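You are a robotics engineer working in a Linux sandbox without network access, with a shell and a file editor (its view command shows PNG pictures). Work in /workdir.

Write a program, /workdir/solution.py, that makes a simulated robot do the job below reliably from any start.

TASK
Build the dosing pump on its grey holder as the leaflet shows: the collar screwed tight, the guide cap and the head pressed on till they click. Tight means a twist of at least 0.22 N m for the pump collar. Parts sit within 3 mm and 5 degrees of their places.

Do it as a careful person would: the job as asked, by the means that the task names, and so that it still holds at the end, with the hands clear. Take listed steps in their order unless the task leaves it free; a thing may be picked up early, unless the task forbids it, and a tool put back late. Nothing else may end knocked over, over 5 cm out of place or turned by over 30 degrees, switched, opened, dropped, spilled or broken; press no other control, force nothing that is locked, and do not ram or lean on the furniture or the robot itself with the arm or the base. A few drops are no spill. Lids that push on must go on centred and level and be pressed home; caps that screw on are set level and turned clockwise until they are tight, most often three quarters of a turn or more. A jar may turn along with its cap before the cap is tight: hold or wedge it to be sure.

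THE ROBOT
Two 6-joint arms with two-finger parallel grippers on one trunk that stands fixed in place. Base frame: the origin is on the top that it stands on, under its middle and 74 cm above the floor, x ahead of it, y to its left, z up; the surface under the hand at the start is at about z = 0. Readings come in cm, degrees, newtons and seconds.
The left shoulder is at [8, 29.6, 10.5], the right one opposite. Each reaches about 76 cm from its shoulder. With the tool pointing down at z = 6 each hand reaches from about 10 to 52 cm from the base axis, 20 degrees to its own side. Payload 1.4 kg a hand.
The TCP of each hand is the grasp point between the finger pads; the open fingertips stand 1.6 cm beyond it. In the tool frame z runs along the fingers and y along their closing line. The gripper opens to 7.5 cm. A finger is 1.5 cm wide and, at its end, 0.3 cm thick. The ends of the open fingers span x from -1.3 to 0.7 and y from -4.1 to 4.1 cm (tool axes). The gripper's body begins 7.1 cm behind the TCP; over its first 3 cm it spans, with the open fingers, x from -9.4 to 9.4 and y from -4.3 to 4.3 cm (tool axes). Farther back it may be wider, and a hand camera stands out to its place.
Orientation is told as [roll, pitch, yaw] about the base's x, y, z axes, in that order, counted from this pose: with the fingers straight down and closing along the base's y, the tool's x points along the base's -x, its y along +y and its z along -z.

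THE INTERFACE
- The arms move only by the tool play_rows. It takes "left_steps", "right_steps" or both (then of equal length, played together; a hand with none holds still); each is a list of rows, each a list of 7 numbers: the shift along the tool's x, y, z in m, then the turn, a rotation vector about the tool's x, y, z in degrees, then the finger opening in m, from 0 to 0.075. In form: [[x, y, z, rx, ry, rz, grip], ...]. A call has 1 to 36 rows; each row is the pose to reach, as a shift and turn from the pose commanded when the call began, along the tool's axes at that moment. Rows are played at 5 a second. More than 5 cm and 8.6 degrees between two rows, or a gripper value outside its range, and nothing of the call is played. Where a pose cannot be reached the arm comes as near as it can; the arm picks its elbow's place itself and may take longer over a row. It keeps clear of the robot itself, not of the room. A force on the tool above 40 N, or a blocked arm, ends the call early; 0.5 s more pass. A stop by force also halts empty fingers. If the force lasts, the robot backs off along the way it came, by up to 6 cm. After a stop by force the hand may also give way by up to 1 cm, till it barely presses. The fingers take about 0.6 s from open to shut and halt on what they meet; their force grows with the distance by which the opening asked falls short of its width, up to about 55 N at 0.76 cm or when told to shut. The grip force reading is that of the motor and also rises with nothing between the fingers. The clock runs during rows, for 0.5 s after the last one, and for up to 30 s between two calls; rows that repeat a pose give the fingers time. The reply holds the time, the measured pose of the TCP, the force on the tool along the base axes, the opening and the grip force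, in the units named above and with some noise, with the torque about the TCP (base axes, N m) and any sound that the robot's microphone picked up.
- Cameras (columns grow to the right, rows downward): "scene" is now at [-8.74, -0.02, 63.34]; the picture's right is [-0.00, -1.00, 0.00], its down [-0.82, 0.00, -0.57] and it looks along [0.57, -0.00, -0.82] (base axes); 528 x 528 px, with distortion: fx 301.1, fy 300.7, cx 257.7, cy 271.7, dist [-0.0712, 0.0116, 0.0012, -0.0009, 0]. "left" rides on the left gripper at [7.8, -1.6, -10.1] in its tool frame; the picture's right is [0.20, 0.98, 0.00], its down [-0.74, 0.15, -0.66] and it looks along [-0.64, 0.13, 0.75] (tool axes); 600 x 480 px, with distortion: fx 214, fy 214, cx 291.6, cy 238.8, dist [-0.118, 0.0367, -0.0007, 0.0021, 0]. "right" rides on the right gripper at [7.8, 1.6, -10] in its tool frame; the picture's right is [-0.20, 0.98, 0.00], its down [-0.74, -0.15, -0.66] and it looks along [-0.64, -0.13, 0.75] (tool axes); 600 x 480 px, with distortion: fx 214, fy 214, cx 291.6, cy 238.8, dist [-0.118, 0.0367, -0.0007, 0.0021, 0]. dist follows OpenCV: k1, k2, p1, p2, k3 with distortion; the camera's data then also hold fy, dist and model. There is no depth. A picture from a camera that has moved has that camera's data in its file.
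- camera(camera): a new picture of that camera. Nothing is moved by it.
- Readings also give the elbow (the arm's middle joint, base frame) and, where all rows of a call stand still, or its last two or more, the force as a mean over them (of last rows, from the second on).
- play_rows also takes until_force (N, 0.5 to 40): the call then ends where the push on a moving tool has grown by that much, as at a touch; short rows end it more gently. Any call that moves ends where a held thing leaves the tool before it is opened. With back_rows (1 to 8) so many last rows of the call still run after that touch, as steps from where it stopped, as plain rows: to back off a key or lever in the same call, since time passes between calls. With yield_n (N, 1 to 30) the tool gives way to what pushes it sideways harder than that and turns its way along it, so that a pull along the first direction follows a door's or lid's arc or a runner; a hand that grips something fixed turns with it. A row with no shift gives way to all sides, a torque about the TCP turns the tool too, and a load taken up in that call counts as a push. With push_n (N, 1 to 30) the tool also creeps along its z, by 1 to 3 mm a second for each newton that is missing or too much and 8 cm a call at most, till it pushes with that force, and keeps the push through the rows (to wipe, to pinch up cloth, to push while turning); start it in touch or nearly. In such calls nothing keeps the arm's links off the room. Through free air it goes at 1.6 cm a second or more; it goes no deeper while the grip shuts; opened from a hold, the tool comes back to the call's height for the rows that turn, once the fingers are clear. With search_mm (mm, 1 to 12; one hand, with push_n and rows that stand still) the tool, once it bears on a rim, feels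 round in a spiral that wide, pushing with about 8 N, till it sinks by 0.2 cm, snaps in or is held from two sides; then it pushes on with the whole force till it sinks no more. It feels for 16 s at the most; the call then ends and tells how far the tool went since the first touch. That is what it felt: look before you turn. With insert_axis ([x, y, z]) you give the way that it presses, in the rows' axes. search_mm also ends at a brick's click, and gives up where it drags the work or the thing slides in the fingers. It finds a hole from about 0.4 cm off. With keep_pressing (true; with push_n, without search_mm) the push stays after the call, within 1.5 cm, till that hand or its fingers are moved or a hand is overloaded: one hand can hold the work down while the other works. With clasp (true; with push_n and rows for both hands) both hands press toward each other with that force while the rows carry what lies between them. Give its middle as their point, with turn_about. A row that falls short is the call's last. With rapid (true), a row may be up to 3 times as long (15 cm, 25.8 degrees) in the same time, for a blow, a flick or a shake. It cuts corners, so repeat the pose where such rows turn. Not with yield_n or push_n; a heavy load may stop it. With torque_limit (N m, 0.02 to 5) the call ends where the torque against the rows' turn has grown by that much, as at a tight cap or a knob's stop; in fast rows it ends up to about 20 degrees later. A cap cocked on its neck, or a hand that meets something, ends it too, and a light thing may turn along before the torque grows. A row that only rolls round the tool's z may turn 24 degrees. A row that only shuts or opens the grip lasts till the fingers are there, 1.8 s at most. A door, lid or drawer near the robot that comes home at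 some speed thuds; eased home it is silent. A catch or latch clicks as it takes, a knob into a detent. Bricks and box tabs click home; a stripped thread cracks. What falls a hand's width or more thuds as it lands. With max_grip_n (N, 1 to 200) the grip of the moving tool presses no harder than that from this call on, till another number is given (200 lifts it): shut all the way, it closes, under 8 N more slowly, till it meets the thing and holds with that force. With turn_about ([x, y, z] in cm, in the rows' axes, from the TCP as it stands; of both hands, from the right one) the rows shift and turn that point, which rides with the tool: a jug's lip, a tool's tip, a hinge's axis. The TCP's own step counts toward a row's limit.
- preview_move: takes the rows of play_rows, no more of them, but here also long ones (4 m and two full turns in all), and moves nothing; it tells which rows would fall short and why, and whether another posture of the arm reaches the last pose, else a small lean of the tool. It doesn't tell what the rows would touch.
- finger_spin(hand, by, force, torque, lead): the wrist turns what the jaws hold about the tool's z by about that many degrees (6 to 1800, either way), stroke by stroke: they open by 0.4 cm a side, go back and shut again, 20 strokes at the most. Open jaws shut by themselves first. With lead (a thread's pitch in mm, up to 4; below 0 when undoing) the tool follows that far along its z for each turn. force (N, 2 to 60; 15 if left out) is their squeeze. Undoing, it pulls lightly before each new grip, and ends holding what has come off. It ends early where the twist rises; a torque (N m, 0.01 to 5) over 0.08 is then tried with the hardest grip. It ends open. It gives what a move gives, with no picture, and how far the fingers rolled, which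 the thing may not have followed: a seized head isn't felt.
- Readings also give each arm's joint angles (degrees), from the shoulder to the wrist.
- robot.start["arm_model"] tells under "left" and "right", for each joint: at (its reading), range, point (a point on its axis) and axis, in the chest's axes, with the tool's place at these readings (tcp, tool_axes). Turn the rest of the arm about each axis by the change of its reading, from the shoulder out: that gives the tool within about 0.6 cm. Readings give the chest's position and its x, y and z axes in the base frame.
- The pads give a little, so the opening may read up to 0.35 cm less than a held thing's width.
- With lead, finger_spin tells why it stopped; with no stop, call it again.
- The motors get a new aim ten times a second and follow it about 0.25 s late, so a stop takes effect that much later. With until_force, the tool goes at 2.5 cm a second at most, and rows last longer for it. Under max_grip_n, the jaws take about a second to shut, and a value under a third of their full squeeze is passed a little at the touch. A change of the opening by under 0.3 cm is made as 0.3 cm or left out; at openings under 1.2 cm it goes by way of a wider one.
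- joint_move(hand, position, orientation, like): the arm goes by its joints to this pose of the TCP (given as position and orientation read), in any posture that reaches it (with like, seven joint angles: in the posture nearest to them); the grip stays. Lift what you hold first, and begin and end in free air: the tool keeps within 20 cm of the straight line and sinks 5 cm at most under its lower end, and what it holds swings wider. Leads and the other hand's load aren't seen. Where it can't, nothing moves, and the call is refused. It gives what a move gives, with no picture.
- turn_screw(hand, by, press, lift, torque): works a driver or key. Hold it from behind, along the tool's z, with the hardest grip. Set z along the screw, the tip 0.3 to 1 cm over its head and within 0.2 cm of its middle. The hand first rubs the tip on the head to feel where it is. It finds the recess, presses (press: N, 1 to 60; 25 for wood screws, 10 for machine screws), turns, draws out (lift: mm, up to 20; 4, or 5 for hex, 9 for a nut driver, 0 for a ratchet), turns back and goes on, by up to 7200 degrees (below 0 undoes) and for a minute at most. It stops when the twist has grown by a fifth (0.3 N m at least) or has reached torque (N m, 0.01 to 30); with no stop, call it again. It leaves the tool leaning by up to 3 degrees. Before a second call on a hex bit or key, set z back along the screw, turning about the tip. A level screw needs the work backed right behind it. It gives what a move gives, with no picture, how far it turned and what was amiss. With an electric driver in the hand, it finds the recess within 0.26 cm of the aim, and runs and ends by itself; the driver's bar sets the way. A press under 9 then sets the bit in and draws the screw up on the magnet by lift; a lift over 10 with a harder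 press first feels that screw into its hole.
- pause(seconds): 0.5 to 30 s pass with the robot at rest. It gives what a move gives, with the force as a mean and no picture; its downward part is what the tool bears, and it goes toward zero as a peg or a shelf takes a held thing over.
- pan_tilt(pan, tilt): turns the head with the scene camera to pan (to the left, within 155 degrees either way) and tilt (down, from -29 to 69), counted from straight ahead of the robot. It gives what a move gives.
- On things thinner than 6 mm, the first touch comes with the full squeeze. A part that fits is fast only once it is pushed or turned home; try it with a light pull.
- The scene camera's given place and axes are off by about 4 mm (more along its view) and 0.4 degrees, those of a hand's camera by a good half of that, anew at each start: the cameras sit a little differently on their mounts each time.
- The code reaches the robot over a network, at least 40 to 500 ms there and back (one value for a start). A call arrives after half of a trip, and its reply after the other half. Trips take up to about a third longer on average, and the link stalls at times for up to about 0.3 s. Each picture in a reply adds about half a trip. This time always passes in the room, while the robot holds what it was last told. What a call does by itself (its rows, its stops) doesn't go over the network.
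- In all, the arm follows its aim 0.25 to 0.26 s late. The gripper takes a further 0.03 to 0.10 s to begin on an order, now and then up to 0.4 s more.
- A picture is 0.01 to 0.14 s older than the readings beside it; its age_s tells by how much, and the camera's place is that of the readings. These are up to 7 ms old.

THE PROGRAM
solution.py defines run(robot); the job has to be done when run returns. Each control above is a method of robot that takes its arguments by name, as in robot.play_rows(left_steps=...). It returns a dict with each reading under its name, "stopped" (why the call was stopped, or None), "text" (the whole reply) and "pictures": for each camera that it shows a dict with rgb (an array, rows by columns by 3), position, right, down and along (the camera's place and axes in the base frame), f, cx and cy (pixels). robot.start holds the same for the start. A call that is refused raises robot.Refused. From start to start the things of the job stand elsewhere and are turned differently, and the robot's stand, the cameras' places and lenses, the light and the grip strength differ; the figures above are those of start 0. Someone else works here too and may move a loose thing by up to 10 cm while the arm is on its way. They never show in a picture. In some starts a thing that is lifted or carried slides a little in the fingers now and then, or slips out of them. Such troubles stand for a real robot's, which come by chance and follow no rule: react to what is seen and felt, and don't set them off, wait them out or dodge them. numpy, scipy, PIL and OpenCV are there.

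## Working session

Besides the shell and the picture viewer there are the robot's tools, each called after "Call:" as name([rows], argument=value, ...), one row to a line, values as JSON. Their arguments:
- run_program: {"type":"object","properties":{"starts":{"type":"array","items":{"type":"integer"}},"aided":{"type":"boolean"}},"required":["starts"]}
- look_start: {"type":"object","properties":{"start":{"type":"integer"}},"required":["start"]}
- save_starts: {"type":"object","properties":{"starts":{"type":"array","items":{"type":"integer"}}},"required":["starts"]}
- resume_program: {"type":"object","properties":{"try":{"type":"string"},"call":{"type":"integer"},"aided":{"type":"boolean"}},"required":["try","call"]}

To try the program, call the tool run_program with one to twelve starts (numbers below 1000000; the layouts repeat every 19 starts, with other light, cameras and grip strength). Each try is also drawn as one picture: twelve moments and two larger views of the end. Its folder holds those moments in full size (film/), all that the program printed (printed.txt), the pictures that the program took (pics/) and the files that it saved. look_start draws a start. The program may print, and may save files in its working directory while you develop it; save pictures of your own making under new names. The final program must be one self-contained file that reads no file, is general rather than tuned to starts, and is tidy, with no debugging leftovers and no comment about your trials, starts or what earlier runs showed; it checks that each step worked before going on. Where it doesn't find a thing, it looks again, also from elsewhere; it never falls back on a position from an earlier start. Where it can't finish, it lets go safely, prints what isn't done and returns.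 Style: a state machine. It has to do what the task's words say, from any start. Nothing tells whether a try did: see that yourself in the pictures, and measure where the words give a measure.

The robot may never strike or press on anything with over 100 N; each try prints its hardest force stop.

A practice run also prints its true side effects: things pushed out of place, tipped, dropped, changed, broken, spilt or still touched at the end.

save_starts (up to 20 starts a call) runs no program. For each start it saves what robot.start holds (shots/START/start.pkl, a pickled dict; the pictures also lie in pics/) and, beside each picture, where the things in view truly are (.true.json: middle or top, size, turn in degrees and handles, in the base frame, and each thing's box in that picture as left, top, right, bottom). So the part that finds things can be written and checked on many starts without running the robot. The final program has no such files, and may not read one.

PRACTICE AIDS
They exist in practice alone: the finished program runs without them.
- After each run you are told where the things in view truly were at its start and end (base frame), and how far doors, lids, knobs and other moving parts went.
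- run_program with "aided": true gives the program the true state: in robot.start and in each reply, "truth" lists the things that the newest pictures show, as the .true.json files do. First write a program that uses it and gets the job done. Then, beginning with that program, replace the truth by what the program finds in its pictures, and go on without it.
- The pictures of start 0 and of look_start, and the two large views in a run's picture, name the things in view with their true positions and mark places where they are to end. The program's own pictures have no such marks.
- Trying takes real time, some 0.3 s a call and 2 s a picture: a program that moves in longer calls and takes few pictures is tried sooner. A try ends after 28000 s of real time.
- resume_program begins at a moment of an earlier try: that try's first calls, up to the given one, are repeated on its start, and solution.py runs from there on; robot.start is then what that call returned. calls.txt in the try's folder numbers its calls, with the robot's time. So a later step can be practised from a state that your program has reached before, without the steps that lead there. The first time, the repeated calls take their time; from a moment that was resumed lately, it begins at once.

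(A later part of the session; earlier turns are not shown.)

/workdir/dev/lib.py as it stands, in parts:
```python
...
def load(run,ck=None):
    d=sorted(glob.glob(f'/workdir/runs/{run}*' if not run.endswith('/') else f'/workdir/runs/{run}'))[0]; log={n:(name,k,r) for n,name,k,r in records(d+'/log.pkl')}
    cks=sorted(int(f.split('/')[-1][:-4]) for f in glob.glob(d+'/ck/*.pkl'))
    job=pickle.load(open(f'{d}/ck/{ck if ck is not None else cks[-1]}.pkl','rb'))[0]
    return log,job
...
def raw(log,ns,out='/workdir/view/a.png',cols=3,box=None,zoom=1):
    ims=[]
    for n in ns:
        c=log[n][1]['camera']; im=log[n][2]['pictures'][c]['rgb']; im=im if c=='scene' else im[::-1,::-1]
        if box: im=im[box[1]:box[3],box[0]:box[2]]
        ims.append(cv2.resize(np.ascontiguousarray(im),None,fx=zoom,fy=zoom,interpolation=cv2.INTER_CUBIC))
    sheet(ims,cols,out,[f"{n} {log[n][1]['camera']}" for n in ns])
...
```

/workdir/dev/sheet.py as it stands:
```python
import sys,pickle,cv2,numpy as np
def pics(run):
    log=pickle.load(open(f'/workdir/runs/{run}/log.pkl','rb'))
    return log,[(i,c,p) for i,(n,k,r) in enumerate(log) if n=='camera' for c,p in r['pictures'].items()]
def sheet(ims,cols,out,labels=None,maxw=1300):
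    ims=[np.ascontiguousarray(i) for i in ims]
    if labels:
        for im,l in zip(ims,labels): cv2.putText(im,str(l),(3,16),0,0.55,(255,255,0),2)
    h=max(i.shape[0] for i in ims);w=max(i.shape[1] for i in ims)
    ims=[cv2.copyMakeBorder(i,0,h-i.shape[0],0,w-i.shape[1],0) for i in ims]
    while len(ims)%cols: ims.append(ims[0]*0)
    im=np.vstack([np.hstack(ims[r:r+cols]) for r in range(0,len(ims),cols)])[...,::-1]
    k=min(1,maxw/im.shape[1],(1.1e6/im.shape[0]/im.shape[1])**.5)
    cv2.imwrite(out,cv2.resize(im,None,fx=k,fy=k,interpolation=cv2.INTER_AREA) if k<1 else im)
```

```bash
cd /workdir; for s in 71 72; do echo "#### $s"; sed -n '/barrel: LET FALL/,$p' runs/038_start$s/out.txt | grep -v 'slide err' | grep -v '^  held' | cut -c1-170 | head -120; done
```

```text
#### 71
barrel: LET FALL true [23.6, 14.8, 2.2] tilt 84 z [-1.4, 5.8]
== 147 t=258.0 cpu=78/300 recover_barrel
  grip (5.720000000000001,) 5.72 0.0
== 149 t=261.3 cpu=78/300 check_barrel
  built barrel [ 0.27 -0.16  7.5 ] tilt 4.6 yaw -90.0 0.23 true [23.6, 14.8, 2.2] tilt 84 z [-1.4, 5.8]
barrel: it is not on the pump
== 153 t=267.3 cpu=84/300 find_barrel
  scan 1 cage(36,30) cap(31,-29) head(20,1) coll(37,-21) pist(43,-13) spri(48,4) ball(24,17)
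== 156 t=281.9 cpu=89/300 look_around_barrel
  scan 9 cage(36,30) cap(31,-29) head(20,1) coll(37,-21) pist(43,-13) spri(48,4) ball(24,17) barr(27,11)
== 175 t=317.6 cpu=268/381 inspect_barrel
  stance [24.2  14.43  2.07] t83 y139 true [23.6, 14.8, 2.2] tilt 84 z [-1.4, 5.8]
== 177 t=351.0 cpu=270/381 approach_barrel
  grasp left [-40.89  22.     5.76   0.     0.  ] radial -40
== 178 t=354.9 cpu=270/381 pick_barrel
  part [27.32 11.97  1.73] t84 sup 0.40 toolerr [-0.14  0.11  4.64] true [23.6, 14.8, 2.2] tilt 84 z [-1.4, 5.8]
  part [27.23 12.    1.83] t83 sup 0.18 toolerr [-0.03  0.06  2.05] true [23.6, 14.8, 2.2] tilt 84 z [-1.4, 5.8]
barrel: it is not where it was seen
== 181 t=357.4 cpu=271/381 recover_barrel
== 181 t=357.4 cpu=271/381 check_barrel
  built barrel [0.3  0.13 6.4 ] tilt 0.5 yaw -90.0 0.22 true [23.6, 14.8, 2.2] tilt 84 z [-1.4, 5.8]
barrel: it is not on the pump
== 185 t=364.7 cpu=278/381 find_barrel
  scan 1 cage(36,30) cap(31,-29) head(20,1) coll(37,-21) pist(43,-13) spri(48,4) ball(24,17)
== 188 t=379.1 cpu=282/381 look_around_barrel
     anchor right
  scan 9 cage(36,30) cap(31,-29) head(20,1) coll(37,-21) pist(43,-13) spri(48,4) ball(41,-12) barr(27,11)
== 208 t=414.4 cpu=367/381 inspect_barrel
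  stance [24.19 14.44  2.04] t84 y139 true [23.6, 14.8, 2.2] tilt 84 z [-1.4, 5.8]
== 210 t=447.8 cpu=368/381 approach_barrel
  grasp left [-40.86  22.     5.76   0.     0.  ] radial -41
== 211 t=450.6 cpu=368/381 pick_barrel
  part [27.33 11.92  1.69] t84 sup 0.45 toolerr [-0.29 -0.01  4.27] true [23.6, 14.8, 2.2] tilt 84 z [-1.4, 5.8]
  part [27.4  11.86  1.65] t83 sup 0.45 toolerr [0.02 0.22 1.95] true [23.6, 14.8, 2.2] tilt 84 z [-1.4, 5.8]
  part [27.38 11.87  1.69] t83 sup 0.31 toolerr [-0.02  0.23  0.58] true [23.6, 14.8, 2.2] tilt 84 z [-1.4, 5.8]
  part [27.45 11.8   1.63] t84 sup 0.24 toolerr [-0.07  0.07 -0.02] true [23.6, 14.8, 2.2] tilt 84 z [-1.4, 5.8]
  grip (0, 25) 3.48 20.3
== 220 t=461.3 cpu=369/381 carry_barrel
== 220 t=461.3 cpu=369/381 hand_over_barrel
  grip (5.32,) 5.29 0.1
  part [32.87 -0.96 25.72] t73 sup 0.73 toolerr [ 0.29  0.87 -0.51] true [27.9, 0.1, 26.9] tilt 73 z [22.4, 31.4]
  part [32.96 -0.92 25.76] t73 sup 0.77 toolerr [ 0.24  0.77 -0.5 ] true [28.0, 0.0, 26.9] tilt 73 z [22.4, 31.5]
     anchor right
  part [32.96 -0.93 25.75] t73 sup 0.77 toolerr [ 0.28  0.76 -0.46] true [28.0, 0.0, 27.0] tilt 73 z [22.5, 31.5]
     anchor right
  grip (0, 25) 4.7 21.6
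barrel: the other hand has not got it
== 233 t=482.0 cpu=371/381 recover_barrel
Not done: barrel, ball, cage, spring, piston, collar, cap, head
   [234 play_rows] stopped in row 11 (right hand): the held thing left the tool; the commanded pose is now the measured one ['stopped in row 11 (right hand): the held thi
     anchor right
   [236 play_rows] None ['heard: thud']
  grip (4.86,) 4.83 0.0
   [237 play_rows] None ['heard: thud, thud, thud']
#### 72
barrel: LET FALL true [58.6, 19.6, 2.2] tilt 84 z [-1.3, 5.7]
== 117 t=229.2 cpu=75/262 recover_barrel
  grip (5.720000000000001,) 5.75 0.0
barrel: the left hand cannot reach [52. 23. 25.]
== 118 t=230.8 cpu=75/262 recover_barrel
== 118 t=230.8 cpu=75/262 check_barrel
  built barrel [0.14 0.05 4.8 ] tilt 1.9 yaw -90.3 0.22 true [58.6, 19.6, 2.2] tilt 84 z [-1.3, 5.7]
barrel: it is not on the pump
== 122 t=238.1 cpu=82/262 find_barrel
  scan 1 cage(49,17) cap(18,-16) head(34,-12) coll(22,10) pist(41,-21) spri(44,-3) ball(44,9)
== 125 t=252.6 cpu=86/279 look_around_barrel
  scan 9 cage(49,17) cap(18,-16) head(34,-12) coll(22,10) pist(41,-21) spri(44,-3) ball(44,9) barr(54,21)
== 144 t=288.2 cpu=252/366 inspect_barrel
  stance [58.46 20.07  2.09] t85 y-29 true [58.6, 19.6, 2.2] tilt 84 z [-1.3, 5.7]
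== 146 t=322.2 cpu=254/366 approach_barrel
  grasp left [-29.13  32.     4.96   0.     0.  ] radial -10
== 147 t=327.2 cpu=254/366 pick_barrel
  part [54.89 22.28  1.75] t85 sup 0.97 toolerr [-0.1  -0.04  4.31] true [58.6, 19.6, 2.2] tilt 84 z [-1.3, 5.7]
  part [55.01 22.24  1.63] t84 sup 0.96 toolerr [-0.07  0.16  1.83] true [58.6, 19.6, 2.2] tilt 84 z [-1.3, 5.7]
  part [55.05 22.23  1.59] t84 sup 0.95 toolerr [-0.12  0.19  0.5 ] true [58.6, 19.6, 2.2] tilt 84 z [-1.3, 5.7]
  part [55.06 22.22  1.58] t84 sup 0.94 toolerr [ 0.01  0.07 -0.22] true [58.6, 19.6, 2.2] tilt 84 z [-1.3, 5.7]
  grip (0, 25) 3.48 26.0
== 156 t=338.3 cpu=257/366 carry_barrel
== 156 t=338.3 cpu=257/366 hand_over_barrel
  grip (5.32,) 5.3 0.0
  part [30.57  1.5  25.  ] t47 sup 0.72 toolerr [ 0.45  0.56 -0.73] true [29.6, -1.7, 27.9] tilt 47 z [22.9, 32.9]
  part [30.52  1.51 24.99] t47 sup 0.71 toolerr [ 0.48  0.53 -0.73] true [29.6, -1.7, 27.9] tilt 47 z [22.9, 32.9]
  part [30.48  1.5  24.98] t47 sup 0.68 toolerr [ 0.49  0.55 -0.72] true [29.6, -1.7, 27.9] tilt 47 z [22.9, 32.9]
  grip (0, 25) 4.78 20.8
barrel: the other hand has not got it
== 167 t=380.2 cpu=282/366 recover_barrel
== 168 t=381.6 cpu=282/366 carry_barrel
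== 168 t=381.6 cpu=282/366 hand_over_barrel
  grip (5.32,) 5.38 0.0
  part [30.37  1.37 25.28] t48 sup 0.69 toolerr [ 0.69  0.72 -0.86] true [29.4, -1.8, 28.1] tilt 48 z [23.1, 33.0]
  part [30.37  1.42 25.25] t48 sup 0.72 toolerr [ 0.69  0.68 -0.78] true [29.4, -1.8, 28.1] tilt 48 z [23.1, 33.1]
  part [30.36  1.41 25.28] t48 sup 0.74 toolerr [ 0.73  0.69 -0.8 ] true [29.4, -1.8, 28.1] tilt 48 z [23.2, 33.1]
  grip (0, 25) 3.48 26.6
  grip (4.96,) 4.98 0.1
== 183 t=428.7 cpu=304/366 carry_barrel
== 185 t=436.6 cpu=304/366 align_barrel
     nudge err [0.02 0.05]
     nudge err [0.08 0.08]
     nudge err [0.02 0.07]
     nudge err [-0.09 -0.07]
     nudge err [-0.01 -0.1 ]
     nudge err [-0.06 -0.04]
     nudge err [0.06 0.  ]
     nudge err [0.07 0.02]
     nudge err [0.04 0.  ]
     nudge err [0.04 0.06]
     nudge err [0.01 0.07]
     nudge err [-0.07  0.01]
     nudge err [-0.07 -0.07]
== 214 t=460.5 cpu=308/366 insert_barrel
     nudge err [0.01]
== 223 t=469.9 cpu=310/366 let_go_barrel
  grip (4.82,) 4.78 0.1
== 225 t=473.7 cpu=310/366 check_barrel
  built barrel [-0.03 -0.01  1.88] tilt 0.9 yaw -90.3 0.83 true [33.1, 0.0, 6.0] tilt 0 z [1.8, 10.2]
== 227 t=473.7 cpu=311/366 done_barrel
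== 227 t=473.7 cpu=311/366 find_ball
  scan 1 cage(49,17) cap(18,-16) head(34,-12) coll(22,10) pist(41,-21) spri(44,-3) ball(44,9)
== 230 t=481.9 cpu=313/366 approach_ball
  grasp left [-28.91  22.     3.8    0.     0.  ] radial -29
== 231 t=487.7 cpu=313/366 pick_ball
  part [43.85  8.85 -0.  ] t0 sup 0.60 toolerr [ 0.46 -0.34  4.65] true [43.9, 8.5, 0.8] tilt 3 z [-0.1, 1.7]
  part [44.22  8.83  0.  ] t0 sup 0.60 toolerr [ 0.08 -0.05  2.12] true [43.9, 8.5, 0.8] tilt 3 z [-0.1, 1.7]
  part [44.23  8.83  0.  ] t0 sup 0.60 toolerr [ 0.04 -0.04  0.74] true [43.9, 8.5, 0.8] tilt 3 z [-0.1, 1.7]
  part [44.24  8.83  0.  ] t0 sup 0.60 toolerr [-0.05  0.05  0.08] true [43.9, 8.5, 0.8] tilt 3 z [-0.1, 1.7]
  grip (0, 15) 1.46 14.1
== 240 t=498.5 cpu=314/366 carry_ball
== 242 t=505.5 cpu=314/366 align_ball
== 250 t=509.6 cpu=315/366 insert_ball
     nudge err [-0.14]
== 253 t=511.5 cpu=315/366 let_go_ball
  grip (2.9000000000000004,) 2.87 0.1
== 255 t=514.9 cpu=315/366 check_ball
== 255 t=514.9 cpu=315/366 peek_ball
  inside ball
== 258 t=521.9 cpu=316/366 done_ball
== 258 t=521.9 cpu=316/366 find_cage
  scan 1 cage(49,17) cap(18,-16) head(34,-12) coll(22,10) pist(41,-21) spri(44,-3)
== 260 t=526.5 cpu=317/366 approach_cage
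  grasp left [-16.66  22.     5.15   0.     0.  ] radial -17
== 261 t=531.7 cpu=317/366 pick_cage
  part [48.19 17.05  0.  ] t0 sup 0.98 toolerr [ 0.69 -0.02  4.75] true [48.2, 16.5, 0.9] tilt 0 z [0.0, 1.8]
  part [48.24 17.08  0.  ] t0 sup 0.98 toolerr [ 0.01 -0.02  1.74] true [48.2, 16.5, 0.9] tilt 0 z [0.0, 1.8]
  part [48.18 17.1   0.  ] t0 sup 0.91 toolerr [-0.01 -0.    0.67] true [48.2, 16.5, 0.9] tilt 0 z [0.0, 1.8]
  part [48.13 17.11  0.  ] t0 sup 0.92 toolerr [-0.08  0.03 -0.21] true [48.2, 16.5, 0.9] tilt 0 z [0.0, 1.8]
  grip (0, 15) 2.84 15.5
== 270 t=542.3 cpu=318/366 carry_cage
== 272 t=550.4 cpu=318/366 align_cage
     nudge err [-0.11  0.01]
     nudge err [-0.02  0.07]
     nudge err [-0.03  0.04]
     nudge err [-0.01 -0.02]
== 288 t=564.1 cpu=324/366 insert_cage
     nudge err [0.1]
== 294 t=570.1 cpu=326/366 let_go_cage
  grip (4.25,) 4.24 0.1
== 296 t=574.3 cpu=326/366 check_cage
== 296 t=574.3 cpu=326/366 peek_cage
  inside cage
== 299 t=581.3 cpu=327/366 done_cage
== 299 t=581.3 cpu=327/366 find_spring
  scan 1 cap(18,-16) head(34,-12) coll(22,10) pist(41,-21) spri(44,-3)
== 301 t=585.8 cpu=328/366 approach_spring
  grasp right [34.89 22.    4.8   0.    0.  ] radial 35
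== 302 t=591.4 cpu=328/366 pick_spring
  part [43.31 -3.09 -0.  ] t0 sup 0.53 toolerr [ 1.16 -0.3   4.31] true [43.0, -3.4, 1.5] tilt 0 z [0.0, 3.0]
  part [43.35 -3.09  0.  ] t0 sup 0.54 toolerr [ 0.04 -0.05  1.83] true [43.0, -3.4, 1.5] tilt 0 z [0.0, 3.0]
  part [43.37 -3.11  0.  ] t0 sup 0.60 toolerr [0.01 0.03 0.6 ] true [43.0, -3.4, 1.5] tilt 0 z [0.0, 3.0]
  part [43.37 -3.11  0.  ] t0 sup 0.60 toolerr [ 0.03  0.01 -0.07] true [43.0, -3.4, 1.5] tilt 0 z [0.0, 3.0]
  grip (0, 10) 2.54 9.4
== 311 t=602.6 cpu=330/366 carry_spring
== 313 t=609.6 cpu=330/366 align_spring
     nudge err [0.08 0.12]
     nudge err [0.03 0.07]
     nudge err [0.02 0.06]
```

```bash
cd /workdir/dev; cat fs.py; python fs.py 038_start70 181 189 4; cat ../src/c_sight.py
```

```text
import sys,glob,cv2
from sheet import sheet
run,lo,hi=sys.argv[1],int(sys.argv[2]),int(sys.argv[3]); cols=int(sys.argv[4]) if len(sys.argv)>4 else 4
fs=[f for f in sorted(glob.glob(f'/workdir/runs/{run}*/fits/*.jpg')) if lo<=int(f.split('/')[-1][:4])<=hi]
ims=[cv2.imread(f)[...,::-1].copy() for f in fs]
for im,f in zip(ims,fs): cv2.putText(im,f.split('/')[-1][:-4],(3,im.shape[0]-6),0,.5,(255,255,0),2)
sheet(ims,cols,'/workdir/view/a.png')


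# ---------------------------------------------------------------- pictures

PAINTS = ("wood", "grey", "black", "white", "pale", "steel", "red", "blue", "hand")
NOTHING = -1
SWELL = {"spring": 2.0}


def ramp(x, low, high):
    return np.clip((x - low) / (high - low), 0.0, 1.0)


def blur(image, pixels):
    return cv2.GaussianBlur(np.asarray(image, np.float32), (0, 0), pixels)


def ripple_of(colour):
    light = colour.mean(-1)
    return blur(np.abs(light - blur(light, 1.5)), 1.2)


def sample(image, uv):
    uv = np.asarray(uv, np.float32)
    flat = uv.reshape(-1, 2)
    width = 1024
    padded = np.resize(flat, (-(-len(flat) // width) * width, 2)).reshape(-1, width, 2)
    got = cv2.remap(image, padded, None, cv2.INTER_LINEAR, borderMode=cv2.BORDER_REPLICATE)
    return got.reshape((-1,) + image.shape[2:])[:len(flat)].reshape(uv.shape[:-1] + image.shape[2:])


def paint_match(paint, colour):
    """How well colours (1, 1, 1 is the table's) fit a paint, from 0 to 1."""
    r, g, b = colour[..., 0], colour[..., 1], colour[..., 2]
    light = (r + g + b) / 3
    warm, rosy = (r - b) / (light + 0.05), (r - g) / (light + 0.05)
    if paint == "red":
        return ramp(rosy, 0.6, 1.1) * ramp((g - b) / (light + 0.05), 0.3, 0.15)
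    if paint == "blue":
        return ramp(-warm, 0.35, 0.7)
    if paint == "wood":
        return ramp(warm, 0.25, 0.55) * ramp((g - b) / (light + 0.05), 0.06, 0.16)
    plain = ramp(np.abs(warm), 0.5, 0.25)
    if paint == "black":
        return ramp(light, 0.6, 0.35) * ramp(np.abs(r - b), 0.25, 0.12)
    if paint in ("grey", "hand"):
        return plain * ramp(light, 1.35, 1.1)
    if paint == "white":
        return plain * ramp(light, 0.5, 0.8)
    return ramp(np.ptp(colour, axis=-1) / (light + 0.05), 0.9, 0.45)


class View:
    """One picture with its lens, its colours scaled by the table's, and its camera's pose."""

    def __init__(self, picture, table_points):
        self.f = np.array([picture["f"], picture.get("fy", picture["f"])])
        self.centre = np.array([picture["cx"], picture["cy"]])
        self.dist = np.array(picture.get("dist", np.zeros(5)), float)
        axes = np.column_stack([picture["right"], picture["down"], picture["along"]])
        self.stated = self.pose = Pose(picture["position"], squared_up(axes))
        rgb = cv2.GaussianBlur(np.asarray(picture["rgb"], np.float32), (0, 0), 0.6)
        self.size = np.array(rgb.shape[1::-1])
        self.hidden = np.zeros(rgb.shape[:2], np.float32)
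        self.colour = rgb / self._table_colour(rgb, table_points)
        self.ripple = ripple_of(self.colour)

    def _table_colour(self, rgb, table_points):
        uv = self.project(table_points)
        seen = sample(rgb, uv[self.shows(uv)]) if self.shows(uv).sum() > 30 else rgb[::8, ::8].reshape(-1, 3)
        light = seen.mean(1)
        plain = seen[(np.ptp(seen, axis=1) < 0.25 * light) & (light > 0.6 * np.percentile(light, 75))]
        return np.median(plain if len(plain) else seen, axis=0).astype(np.float32)

    def project(self, points):
        c = self.pose.to_local(points)
        x, y = np.moveaxis(c[..., :2] / np.maximum(c[..., 2:], 1e-3), -1, 0)
        r2 = np.minimum(x * x + y * y, 9.0)
        k1, k2, p1, p2, k3 = self.dist
        gain = 1 + r2 * (k1 + r2 * (k2 + r2 * k3))
        u = x * gain + 2 * p1 * x * y + p2 * (r2 + 2 * x * x)
        v = y * gain + p1 * (r2 + 2 * y * y) + 2 * p2 * x * y
        return np.where(c[..., 2:] > 0.5, np.stack([u, v], -1) * self.f + self.centre, -1e4)

    def rays(self, uv):
        lens = np.array([[self.f[0], 0, self.centre[0]], [0, self.f[1], self.centre[1]], [0, 0, 1]])
        xy = cv2.undistortPointsIter(np.asarray(uv, float).reshape(-1, 1, 2), lens, self.dist, None, None,
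                                     (cv2.TERM_CRITERIA_COUNT, 20, 0)).reshape(-1, 2)
        return unit(np.c_[xy, np.ones(len(xy))]) @ self.pose.R.T

    def hide(self, body):
        self.hidden[silhouette(self, body.clouds, 2)] = 1

    def shows(self, uv, margin=3):
        inside = ((uv >= margin) & (uv < self.size - 1 - margin)).all(-1)
        return inside & (sample(self.hidden, uv) < 0.5)


class Body:
    traced = True

    def __init__(self, name, pose, solids=None):
        self.name, self.pose, self.solids = name, pose, solids or SHAPES[name]

    @property
    def clouds(self):
        return [self.pose.to_world(surface_points([solid])) for solid in self.solids]


class Fingers(Body):
    """The fingers that ride with a hand camera; they only hide things."""

    name, traced = "fingers", False

    def __init__(self, view, mount, opening):
        self.view, self.offset, self.solids = view, mount.inverse(), finger_solids(opening) + [GRIPPER]

    @property
    def pose(self):
        return self.view.pose * self.offset


def cast(bodies, eye, rays):
    """For each ray the distance, body index, paint index and face of what it meets first."""
    far = np.full(len(rays), np.inf)
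    who, paint, face = (np.full(len(rays), NOTHING) for _ in range(3))
    for i, body in enumerate(bodies):
        for j, solid in enumerate(body.solids):
            frame = body.pose * solid.frame
            t, side = solid.cast(frame.to_local(eye), rays @ frame.R)
            nearer = t < far
            far[nearer], who[nearer], paint[nearer] = t[nearer], i, PAINTS.index(solid.paint)
            face[nearer] = 100 * j + side[nearer]
    return far, who, paint, face


class Outline:
    """The visible contour points of bodies in a view, with the paints on their two sides."""

    def __init__(self, view, bodies, spacing=3.0):
        eye = view.pose.p
        points, tangents, owner, solid_of = [], [], [], []
        for i, body in enumerate(bodies):
            for j, solid in enumerate(body.solids if body.traced else ()):
                frame = body.pose * solid.frame
                step = spacing * np.linalg.norm(frame.p - eye) / view.f[0]
                p, t = solid.edges(frame.to_local(eye), step)
                points.append(frame.to_world(p))
                tangents.append(t @ frame.R.T)
                owner.append(np.full(len(p), i))
                solid_of.append(np.full(len(p), j))
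        self.points, self.owner, self.solid = np.vstack(points), np.concatenate(owner), np.concatenate(solid_of)
        tangents = np.vstack(tangents)
        self.uv = view.project(self.points)
        along = unit(view.project(self.points + 0.01 * tangents) - self.uv)
        self.normal = np.c_[along[:, 1], -along[:, 0]]
        self.across = unit(np.cross(tangents, self.points - eye))
        flip = ((view.project(self.points + 0.01 * self.across) - self.uv) * self.normal).sum(1) < 0
        self.across[flip] *= -1
        self.keep(view.shows(self.uv))
        self._sort_sides(view, bodies)

    def keep(self, mask):
        for name, value in vars(self).items():
            setattr(self, name, value[mask])

    def of(self, owner):
        self.keep(self.owner == owner)
        return self

    def _sort_sides(self, view, bodies):
        """Drop hidden points and mere creases; turn the normals to point away from the owner."""
        eye = view.pose.p
        reach = np.linalg.norm(self.points - eye, axis=1)

        def beside(pixels):
            return cast(bodies, eye, unit(self.points - eye + self.across * (pixels * reach / view.f[0])[:, None]))

        a, b = beside(-0.01), beside(0.01)
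        gap_a, gap_b = np.minimum(a[0] - reach, 99), np.minimum(b[0] - reach, 99)
        own_a = (a[1] == self.owner) & (np.abs(gap_a) < 0.35)
        own_b = (b[1] == self.owner) & (np.abs(gap_b) < 0.35)
        swap = own_b & ~(own_a & (a[3] // 100 == self.solid))
        self.normal[swap] *= -1
        self.across[swap] *= -1
        self.inner, self.outer = np.where(swap, b[2], a[2]), np.where(swap, a[2], b[2])
        solid_inside = np.where(swap, b[3], a[3]) // 100
        gap_outside = np.where(swap, gap_a, gap_b)
        contour = (gap_outside > 0.6) | ((self.inner != self.outer) & (gap_outside > -0.35))
        clear = (beside(-1.5)[2] == self.inner) & (beside(1.5)[2] == self.outer)
        self.keep((own_a | own_b) & (solid_inside == self.solid) & contour & clear & (self.inner != PAINTS.index("pale")))

    def plausibility(self, inside, outside):
        """How well colours on the two sides of candidate edges (points by candidates) fit the paints."""
        score = np.ones(inside.shape[:2], np.float32)
        brighter = inside.mean(-1) - outside.mean(-1)
        for inner, outer in set(zip(self.inner, self.outer)):
            rows = (self.inner == inner) & (self.outer == outer)
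            paint, behind = PAINTS[inner], PAINTS[outer] if outer != NOTHING else None
            s = paint_match(paint, inside[rows])
            if behind is not None:
                s = s * paint_match(behind, outside[rows])
            if paint == behind:
                s = s * 0.6 * ramp(brighter[rows], 0.0, 0.05)
            elif paint in ("wood", "red", "blue"):
                s = s * (1 - paint_match(paint, outside[rows]))
            elif paint in ("black", "hand"):
                s = s * ramp(-brighter[rows], 0.0, 0.1)
            elif paint == "grey" and behind is None:
                s = s * 0.6 * ramp(-brighter[rows], 0.0, 0.1)
            elif paint == "white":
                s = s * (0.25 + 0.75 * ramp(brighter[rows], 0.0, 0.05))
            score[rows] = s
        return score

    def measure(self, view, span):
        """Offset along each normal to the likeliest edge within span pixels, and its weight."""
        offsets = np.arange(-span - 2.5, span + 2.6, 0.5)
        line = self.uv[:, None] + offsets[:, None] * self.normal[:, None]
        side = self.normal[:, None, ::-1] * [1, -1]
        colour = sum(sample(view.colour, line + k * side) for k in (-1, 0, 1)) / 3
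        slope = np.linalg.norm(colour[:, 5:-3] - colour[:, 3:-5], axis=-1)
        left, mid, right = slope[:, :-2], slope[:, 1:-1], slope[:, 2:]
        places = offsets[5:-5]
        score = self.plausibility(colour[:, 1:-9], colour[:, 9:-1]) * mid / (mid + 0.08)
        score *= (mid >= left) & (mid > right) & (mid > 0.025)
        clear = sample(view.hidden, line[:, 5:-5]) < 0.5
        sharp = ramp(mid, 0.05, 0.13) * clear * (score > 0)
        outermost = np.cumprod(1 - 0.8 * np.c_[sharp[:, 1:], 0 * sharp[:, 0]][:, ::-1], axis=1)[:, ::-1]
        score *= np.where(self.inner[:, None] == PAINTS.index("steel"), sharp * outermost, clear)
        best = (score * np.exp(-0.5 * (places / (span + 0.5)) ** 2)).argmax(1)
        rows = np.arange(len(best))
        l, m, r = left[rows, best], mid[rows, best], right[rows, best]
        return places[best] + 0.25 * (l - r) / np.minimum(l - 2 * m + r, -1e-6), score[rows, best]

    def roughening(self, view, uv):
        """How much rougher the picture is inside than outside of places on a steel outline (points by places)."""
        inside, outside = (sample(view.ripple, uv + pixels * self.normal[:, None]) for pixels in (-2.5, 4))
        return (inside - outside) / (inside + outside + 0.006) * (self.inner[:, None] == PAINTS.index("steel"))

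    def best_shift(self, view, span):
        """The shift in the picture, up to span pixels, at which the whole outline fits best."""
        best = np.zeros(2)
        for reach, step in ((span, 2.0), (2.0, 1.0)) if len(self.uv) else ():
            ticks = np.arange(-reach, reach + 0.1, step)
            shifts = best + np.array(list(itertools.product(ticks, ticks)))
            uv = self.uv[:, None] + shifts
            inside = sample(view.colour, uv - 2 * self.normal[:, None])
            outside = sample(view.colour, uv + 2 * self.normal[:, None])
            contrast = np.linalg.norm(inside - outside, axis=-1)
            score = (self.plausibility(inside, outside) * contrast / (contrast + 0.2) + 2 * self.roughening(view, uv)).mean(0)
            best = shifts[(score * (1 - 0.1 * (shifts ** 2).sum(1) / span ** 2)).argmax()]
        return best


class Prior:
    """A belief about a pose, alone or relative to another item's, with its spread in given axes.

    The spread of the shift is that of the pivot, a point in the item's own frame.
    """

    def __init__(self, item, pose, shift, twist, axes=None, parent=None, pivot=(0, 0, 0)):
        self.item, self.pose, self.parent, self.pivot = item, pose, parent, Pose(pivot)
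        self.axes = np.eye(3) if axes is None else axes
        self.weights = 1 / np.r_[np.broadcast_to(shift, 3), np.radians(np.broadcast_to(twist, 3))]

    def rows(self, slot):
        base = self.parent.pose if self.parent else Pose()
        weigh = self.weights[:, None] * np.kron(np.eye(2), (base.R @ self.axes).T)
        jacobian, now = np.zeros((6, 6 * len(slot))), self.item.pose * self.pivot
        for item, sign in ((self.item, 1), (self.parent, -1)):
            if item in slot:
                carry = np.eye(6)
                carry[:3, 3:] = np.cross(np.eye(3), now.p - item.pose.p).T
                jacobian[:, slot[item]] = sign * weigh @ carry
        return jacobian, weigh @ now.step_to(base * self.pose * self.pivot)


def without_swell(rows, root, pixels):
    """Weighted equations of an outline that, as a whole, may look some pixels too wide or too narrow."""
    total = root @ root + 1e-9
    rows = (rows - (1 - 1 / np.sqrt(1 + pixels ** 2 * total)) * (root ** 2 @ rows) / total) * root[:, None]
    return rows[:, :-1], rows[:, -1]


def fit(views, bodies, priors, spans=(6, 4, 2.5, 2), shifts=None):
    """Move the views and bodies that have priors until the outlines lie on the pictures' edges.

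    shifts gives first guesses, as pixels for (view, body). Returns for each (view, body) the
    share of its outline that was found and how many points that outline has.
    """
    items = list(dict.fromkeys(prior.item for prior in priors))
    slot = {item: slice(6 * i, 6 * i + 6) for i, item in enumerate(items)}
    support = dict.fromkeys(itertools.product(views, bodies), (0.0, 0))
    for span in ((0,) if shifts else ()) + tuple(spans):
        marks = []
        for view in views:
            o = Outline(view, bodies)
            if not len(o.uv):
                continue
            if span:
                offset, weight = o.measure(view, span)
            else:
                guess = np.array([shifts.get((view, bodies[i]), (np.nan, np.nan)) for i in o.owner])
                offset, weight = np.nan_to_num((guess * o.normal).sum(1)), np.isfinite(guess[:, 0]) * 0.2
            local = np.zeros_like(o.points)
            for i, body in enumerate(bodies):
                local[o.owner == i] = body.pose.to_local(o.points[o.owner == i])
            marks.append((view, o, local, o.uv + offset[:, None] * o.normal, weight))
        for _ in range(4):
            blocks = [prior.rows(slot) for prior in priors]
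            for view, o, local, goal, weight in marks:
                for i, body in enumerate(bodies):
                    mine = o.owner == i
                    if not mine.any():
                        support[view, body] = (0.0, 0)
                        continue
                    points = body.pose.to_world(local[mine])
                    uv = view.project(points)
                    miss = ((goal[mine] - uv) * o.normal[mine]).sum(1)
                    moved = view.project(points[:, None] + 1e-3 * np.eye(3)) - uv[:, None]
                    pull = (moved * o.normal[mine, None]).sum(-1) * 1e3
                    jacobian = np.zeros((len(points), 6 * len(items)))
                    for item, sign in ((body, 1), (view, -1)):
                        if item in slot:
                            jacobian[:, slot[item]] = sign * np.c_[pull, np.cross(points - item.pose.p, pull)]
                    scale = 0.3 * span if span else 50.0
                    root = np.sqrt(weight[mine] / (1 + (miss / scale) ** 2)) / 0.8
                    blocks.append(without_swell(np.c_[jacobian, miss], root, SWELL.get(body.name, 0.3)))
                    support[view, body] = (np.mean((np.abs(miss) < 1.0) & (weight[mine] > 0.12)), int(mine.sum()))
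            jacobian, miss = np.vstack([b[0] for b in blocks]), np.concatenate([b[1] for b in blocks])
            step = np.linalg.solve(jacobian.T @ jacobian, jacobian.T @ miss)
            for item in items:
                item.pose = item.pose.stepped(step[slot[item]])
    return support
```

View /workdir/view/a.png

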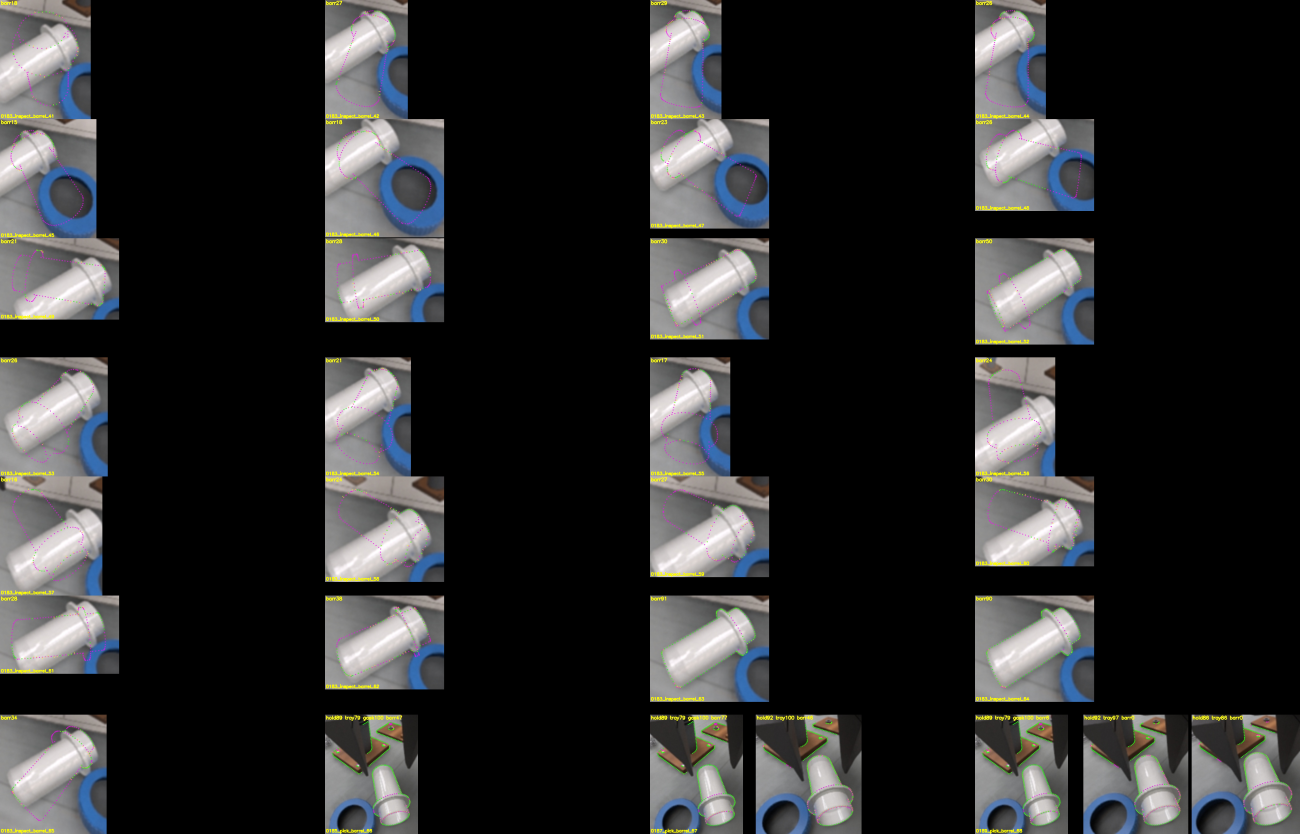

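```bash
cd /workdir/dev; python fs.py 038_start70 185 189 1
```

```text
(no output)
```

View /workdir/view/a.png

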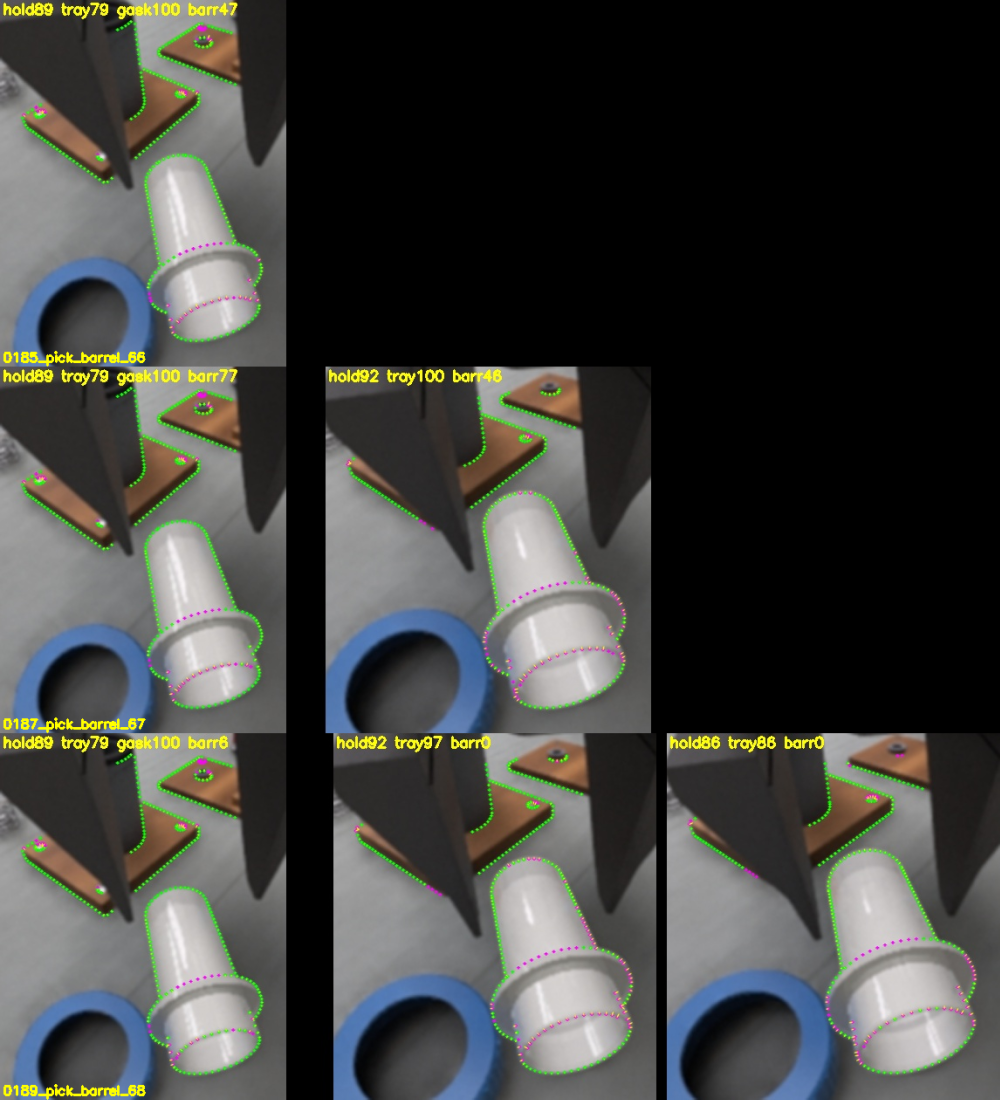

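```bash
cd /workdir; sed -n '/piston: LET FALL/,$p' runs/038_start72/out.txt | grep -v 'slide err' | grep -v '^  held' | cut -c1-170 | head -60; cd dev; cat t40.py; cat > /tmp/w.py <<'E'
from lib import *
log,job=load('038_start69/',111)
ns=[n for n in range(111,133) if log[n][0]=='camera']
print(ns); raw(log,ns[:9],cols=3,zoom=.7)
E
PYTHONPATH=.:$PYTHONPATH python /tmp/w.py
```

```text
piston: LET FALL true [34.3, -18.5, 1.2] tilt 97 z [-1.1, 3.4]
== 355 t=664.3 cpu=340/369 recover_piston
  grip (3.5,) 3.5 0.1
piston: the right hand cannot reach [ 39. -11.  27.]
== 356 t=666.1 cpu=340/369 recover_piston
== 356 t=666.1 cpu=340/369 check_piston
  built piston [ 0.02 -0.02  8.12] tilt 4.9 yaw -90.4 0.62 true [34.3, -18.5, 1.2] tilt 97 z [-1.1, 3.4]
piston: it does not sit right
== 360 t=671.9 cpu=342/369 approach_piston
  grasp left [-47.45  22.     3.5    0.     0.  ] radial -48
== 362 t=680.9 cpu=342/369 pick_piston
  part [33.87 -0.16  8.13] t4 sup 0.09 toolerr [-0.58 -0.16  4.56] true [34.3, -18.5, 1.2] tilt 97 z [-1.1, 3.4]
piston: it is not where it was seen
== 363 t=680.9 cpu=342/369 recover_piston
== 363 t=680.9 cpu=342/369 check_piston
  built piston [-0. -0.  9.] tilt 0.9 yaw -90.3 0.21 true [34.3, -18.5, 1.2] tilt 97 z [-1.1, 3.4]
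piston: it is not on the pump
== 366 t=684.9 cpu=344/369 find_piston
Not done: piston, collar, cap, head
from lib import *
import lib,time
TILT=dict(barrel=[84],piston=[97],spring=[90],cage=[89],collar=[180],cap=[180],head=[191])
def grounds_of(run,n):
    job=replay(run,n); got=[]
    job.scan=lambda g:got.extend(g)
    job.travel=lambda *a:None; job.park=lambda *a:None
    try: job.look_around()
    except Setback: pass
    return job,got
if __name__=='__main__':
  for run,n in (('036_start66',181),('036_start67',153),('036_start68',179)):
    job,g=grounds_of(run,n); log=load(run+'/',0)[0]; tr={}
    for k in log:
        for t in log[k][2].get('truth') or []: tr[TN.get(t['name'])]=t
    for name in sys.argv[1:] or TILT:
        spots,free=job.bench.places(radius_of(name)); s=f"{run[-2:]} {name} true {tr[name]['centre']} t{tr[name]['tilt']} |"
        for tilt in [0]+TILT[name]:
            t=time.time(); sc,b=locate(g,name,spots,free,tilt)
            s+=f" t{tilt} {sc:.2f} {b and b.pose.to_world(UP*height_of(name)/2).round(1)} y{b and bearing(b.pose.R[:,2]):.0f} {time.time()-t:.0f}s |"
        print(s,flush=True)
[111, 112, 114, 116, 118, 120, 123, 125, 127, 129, 132]
```

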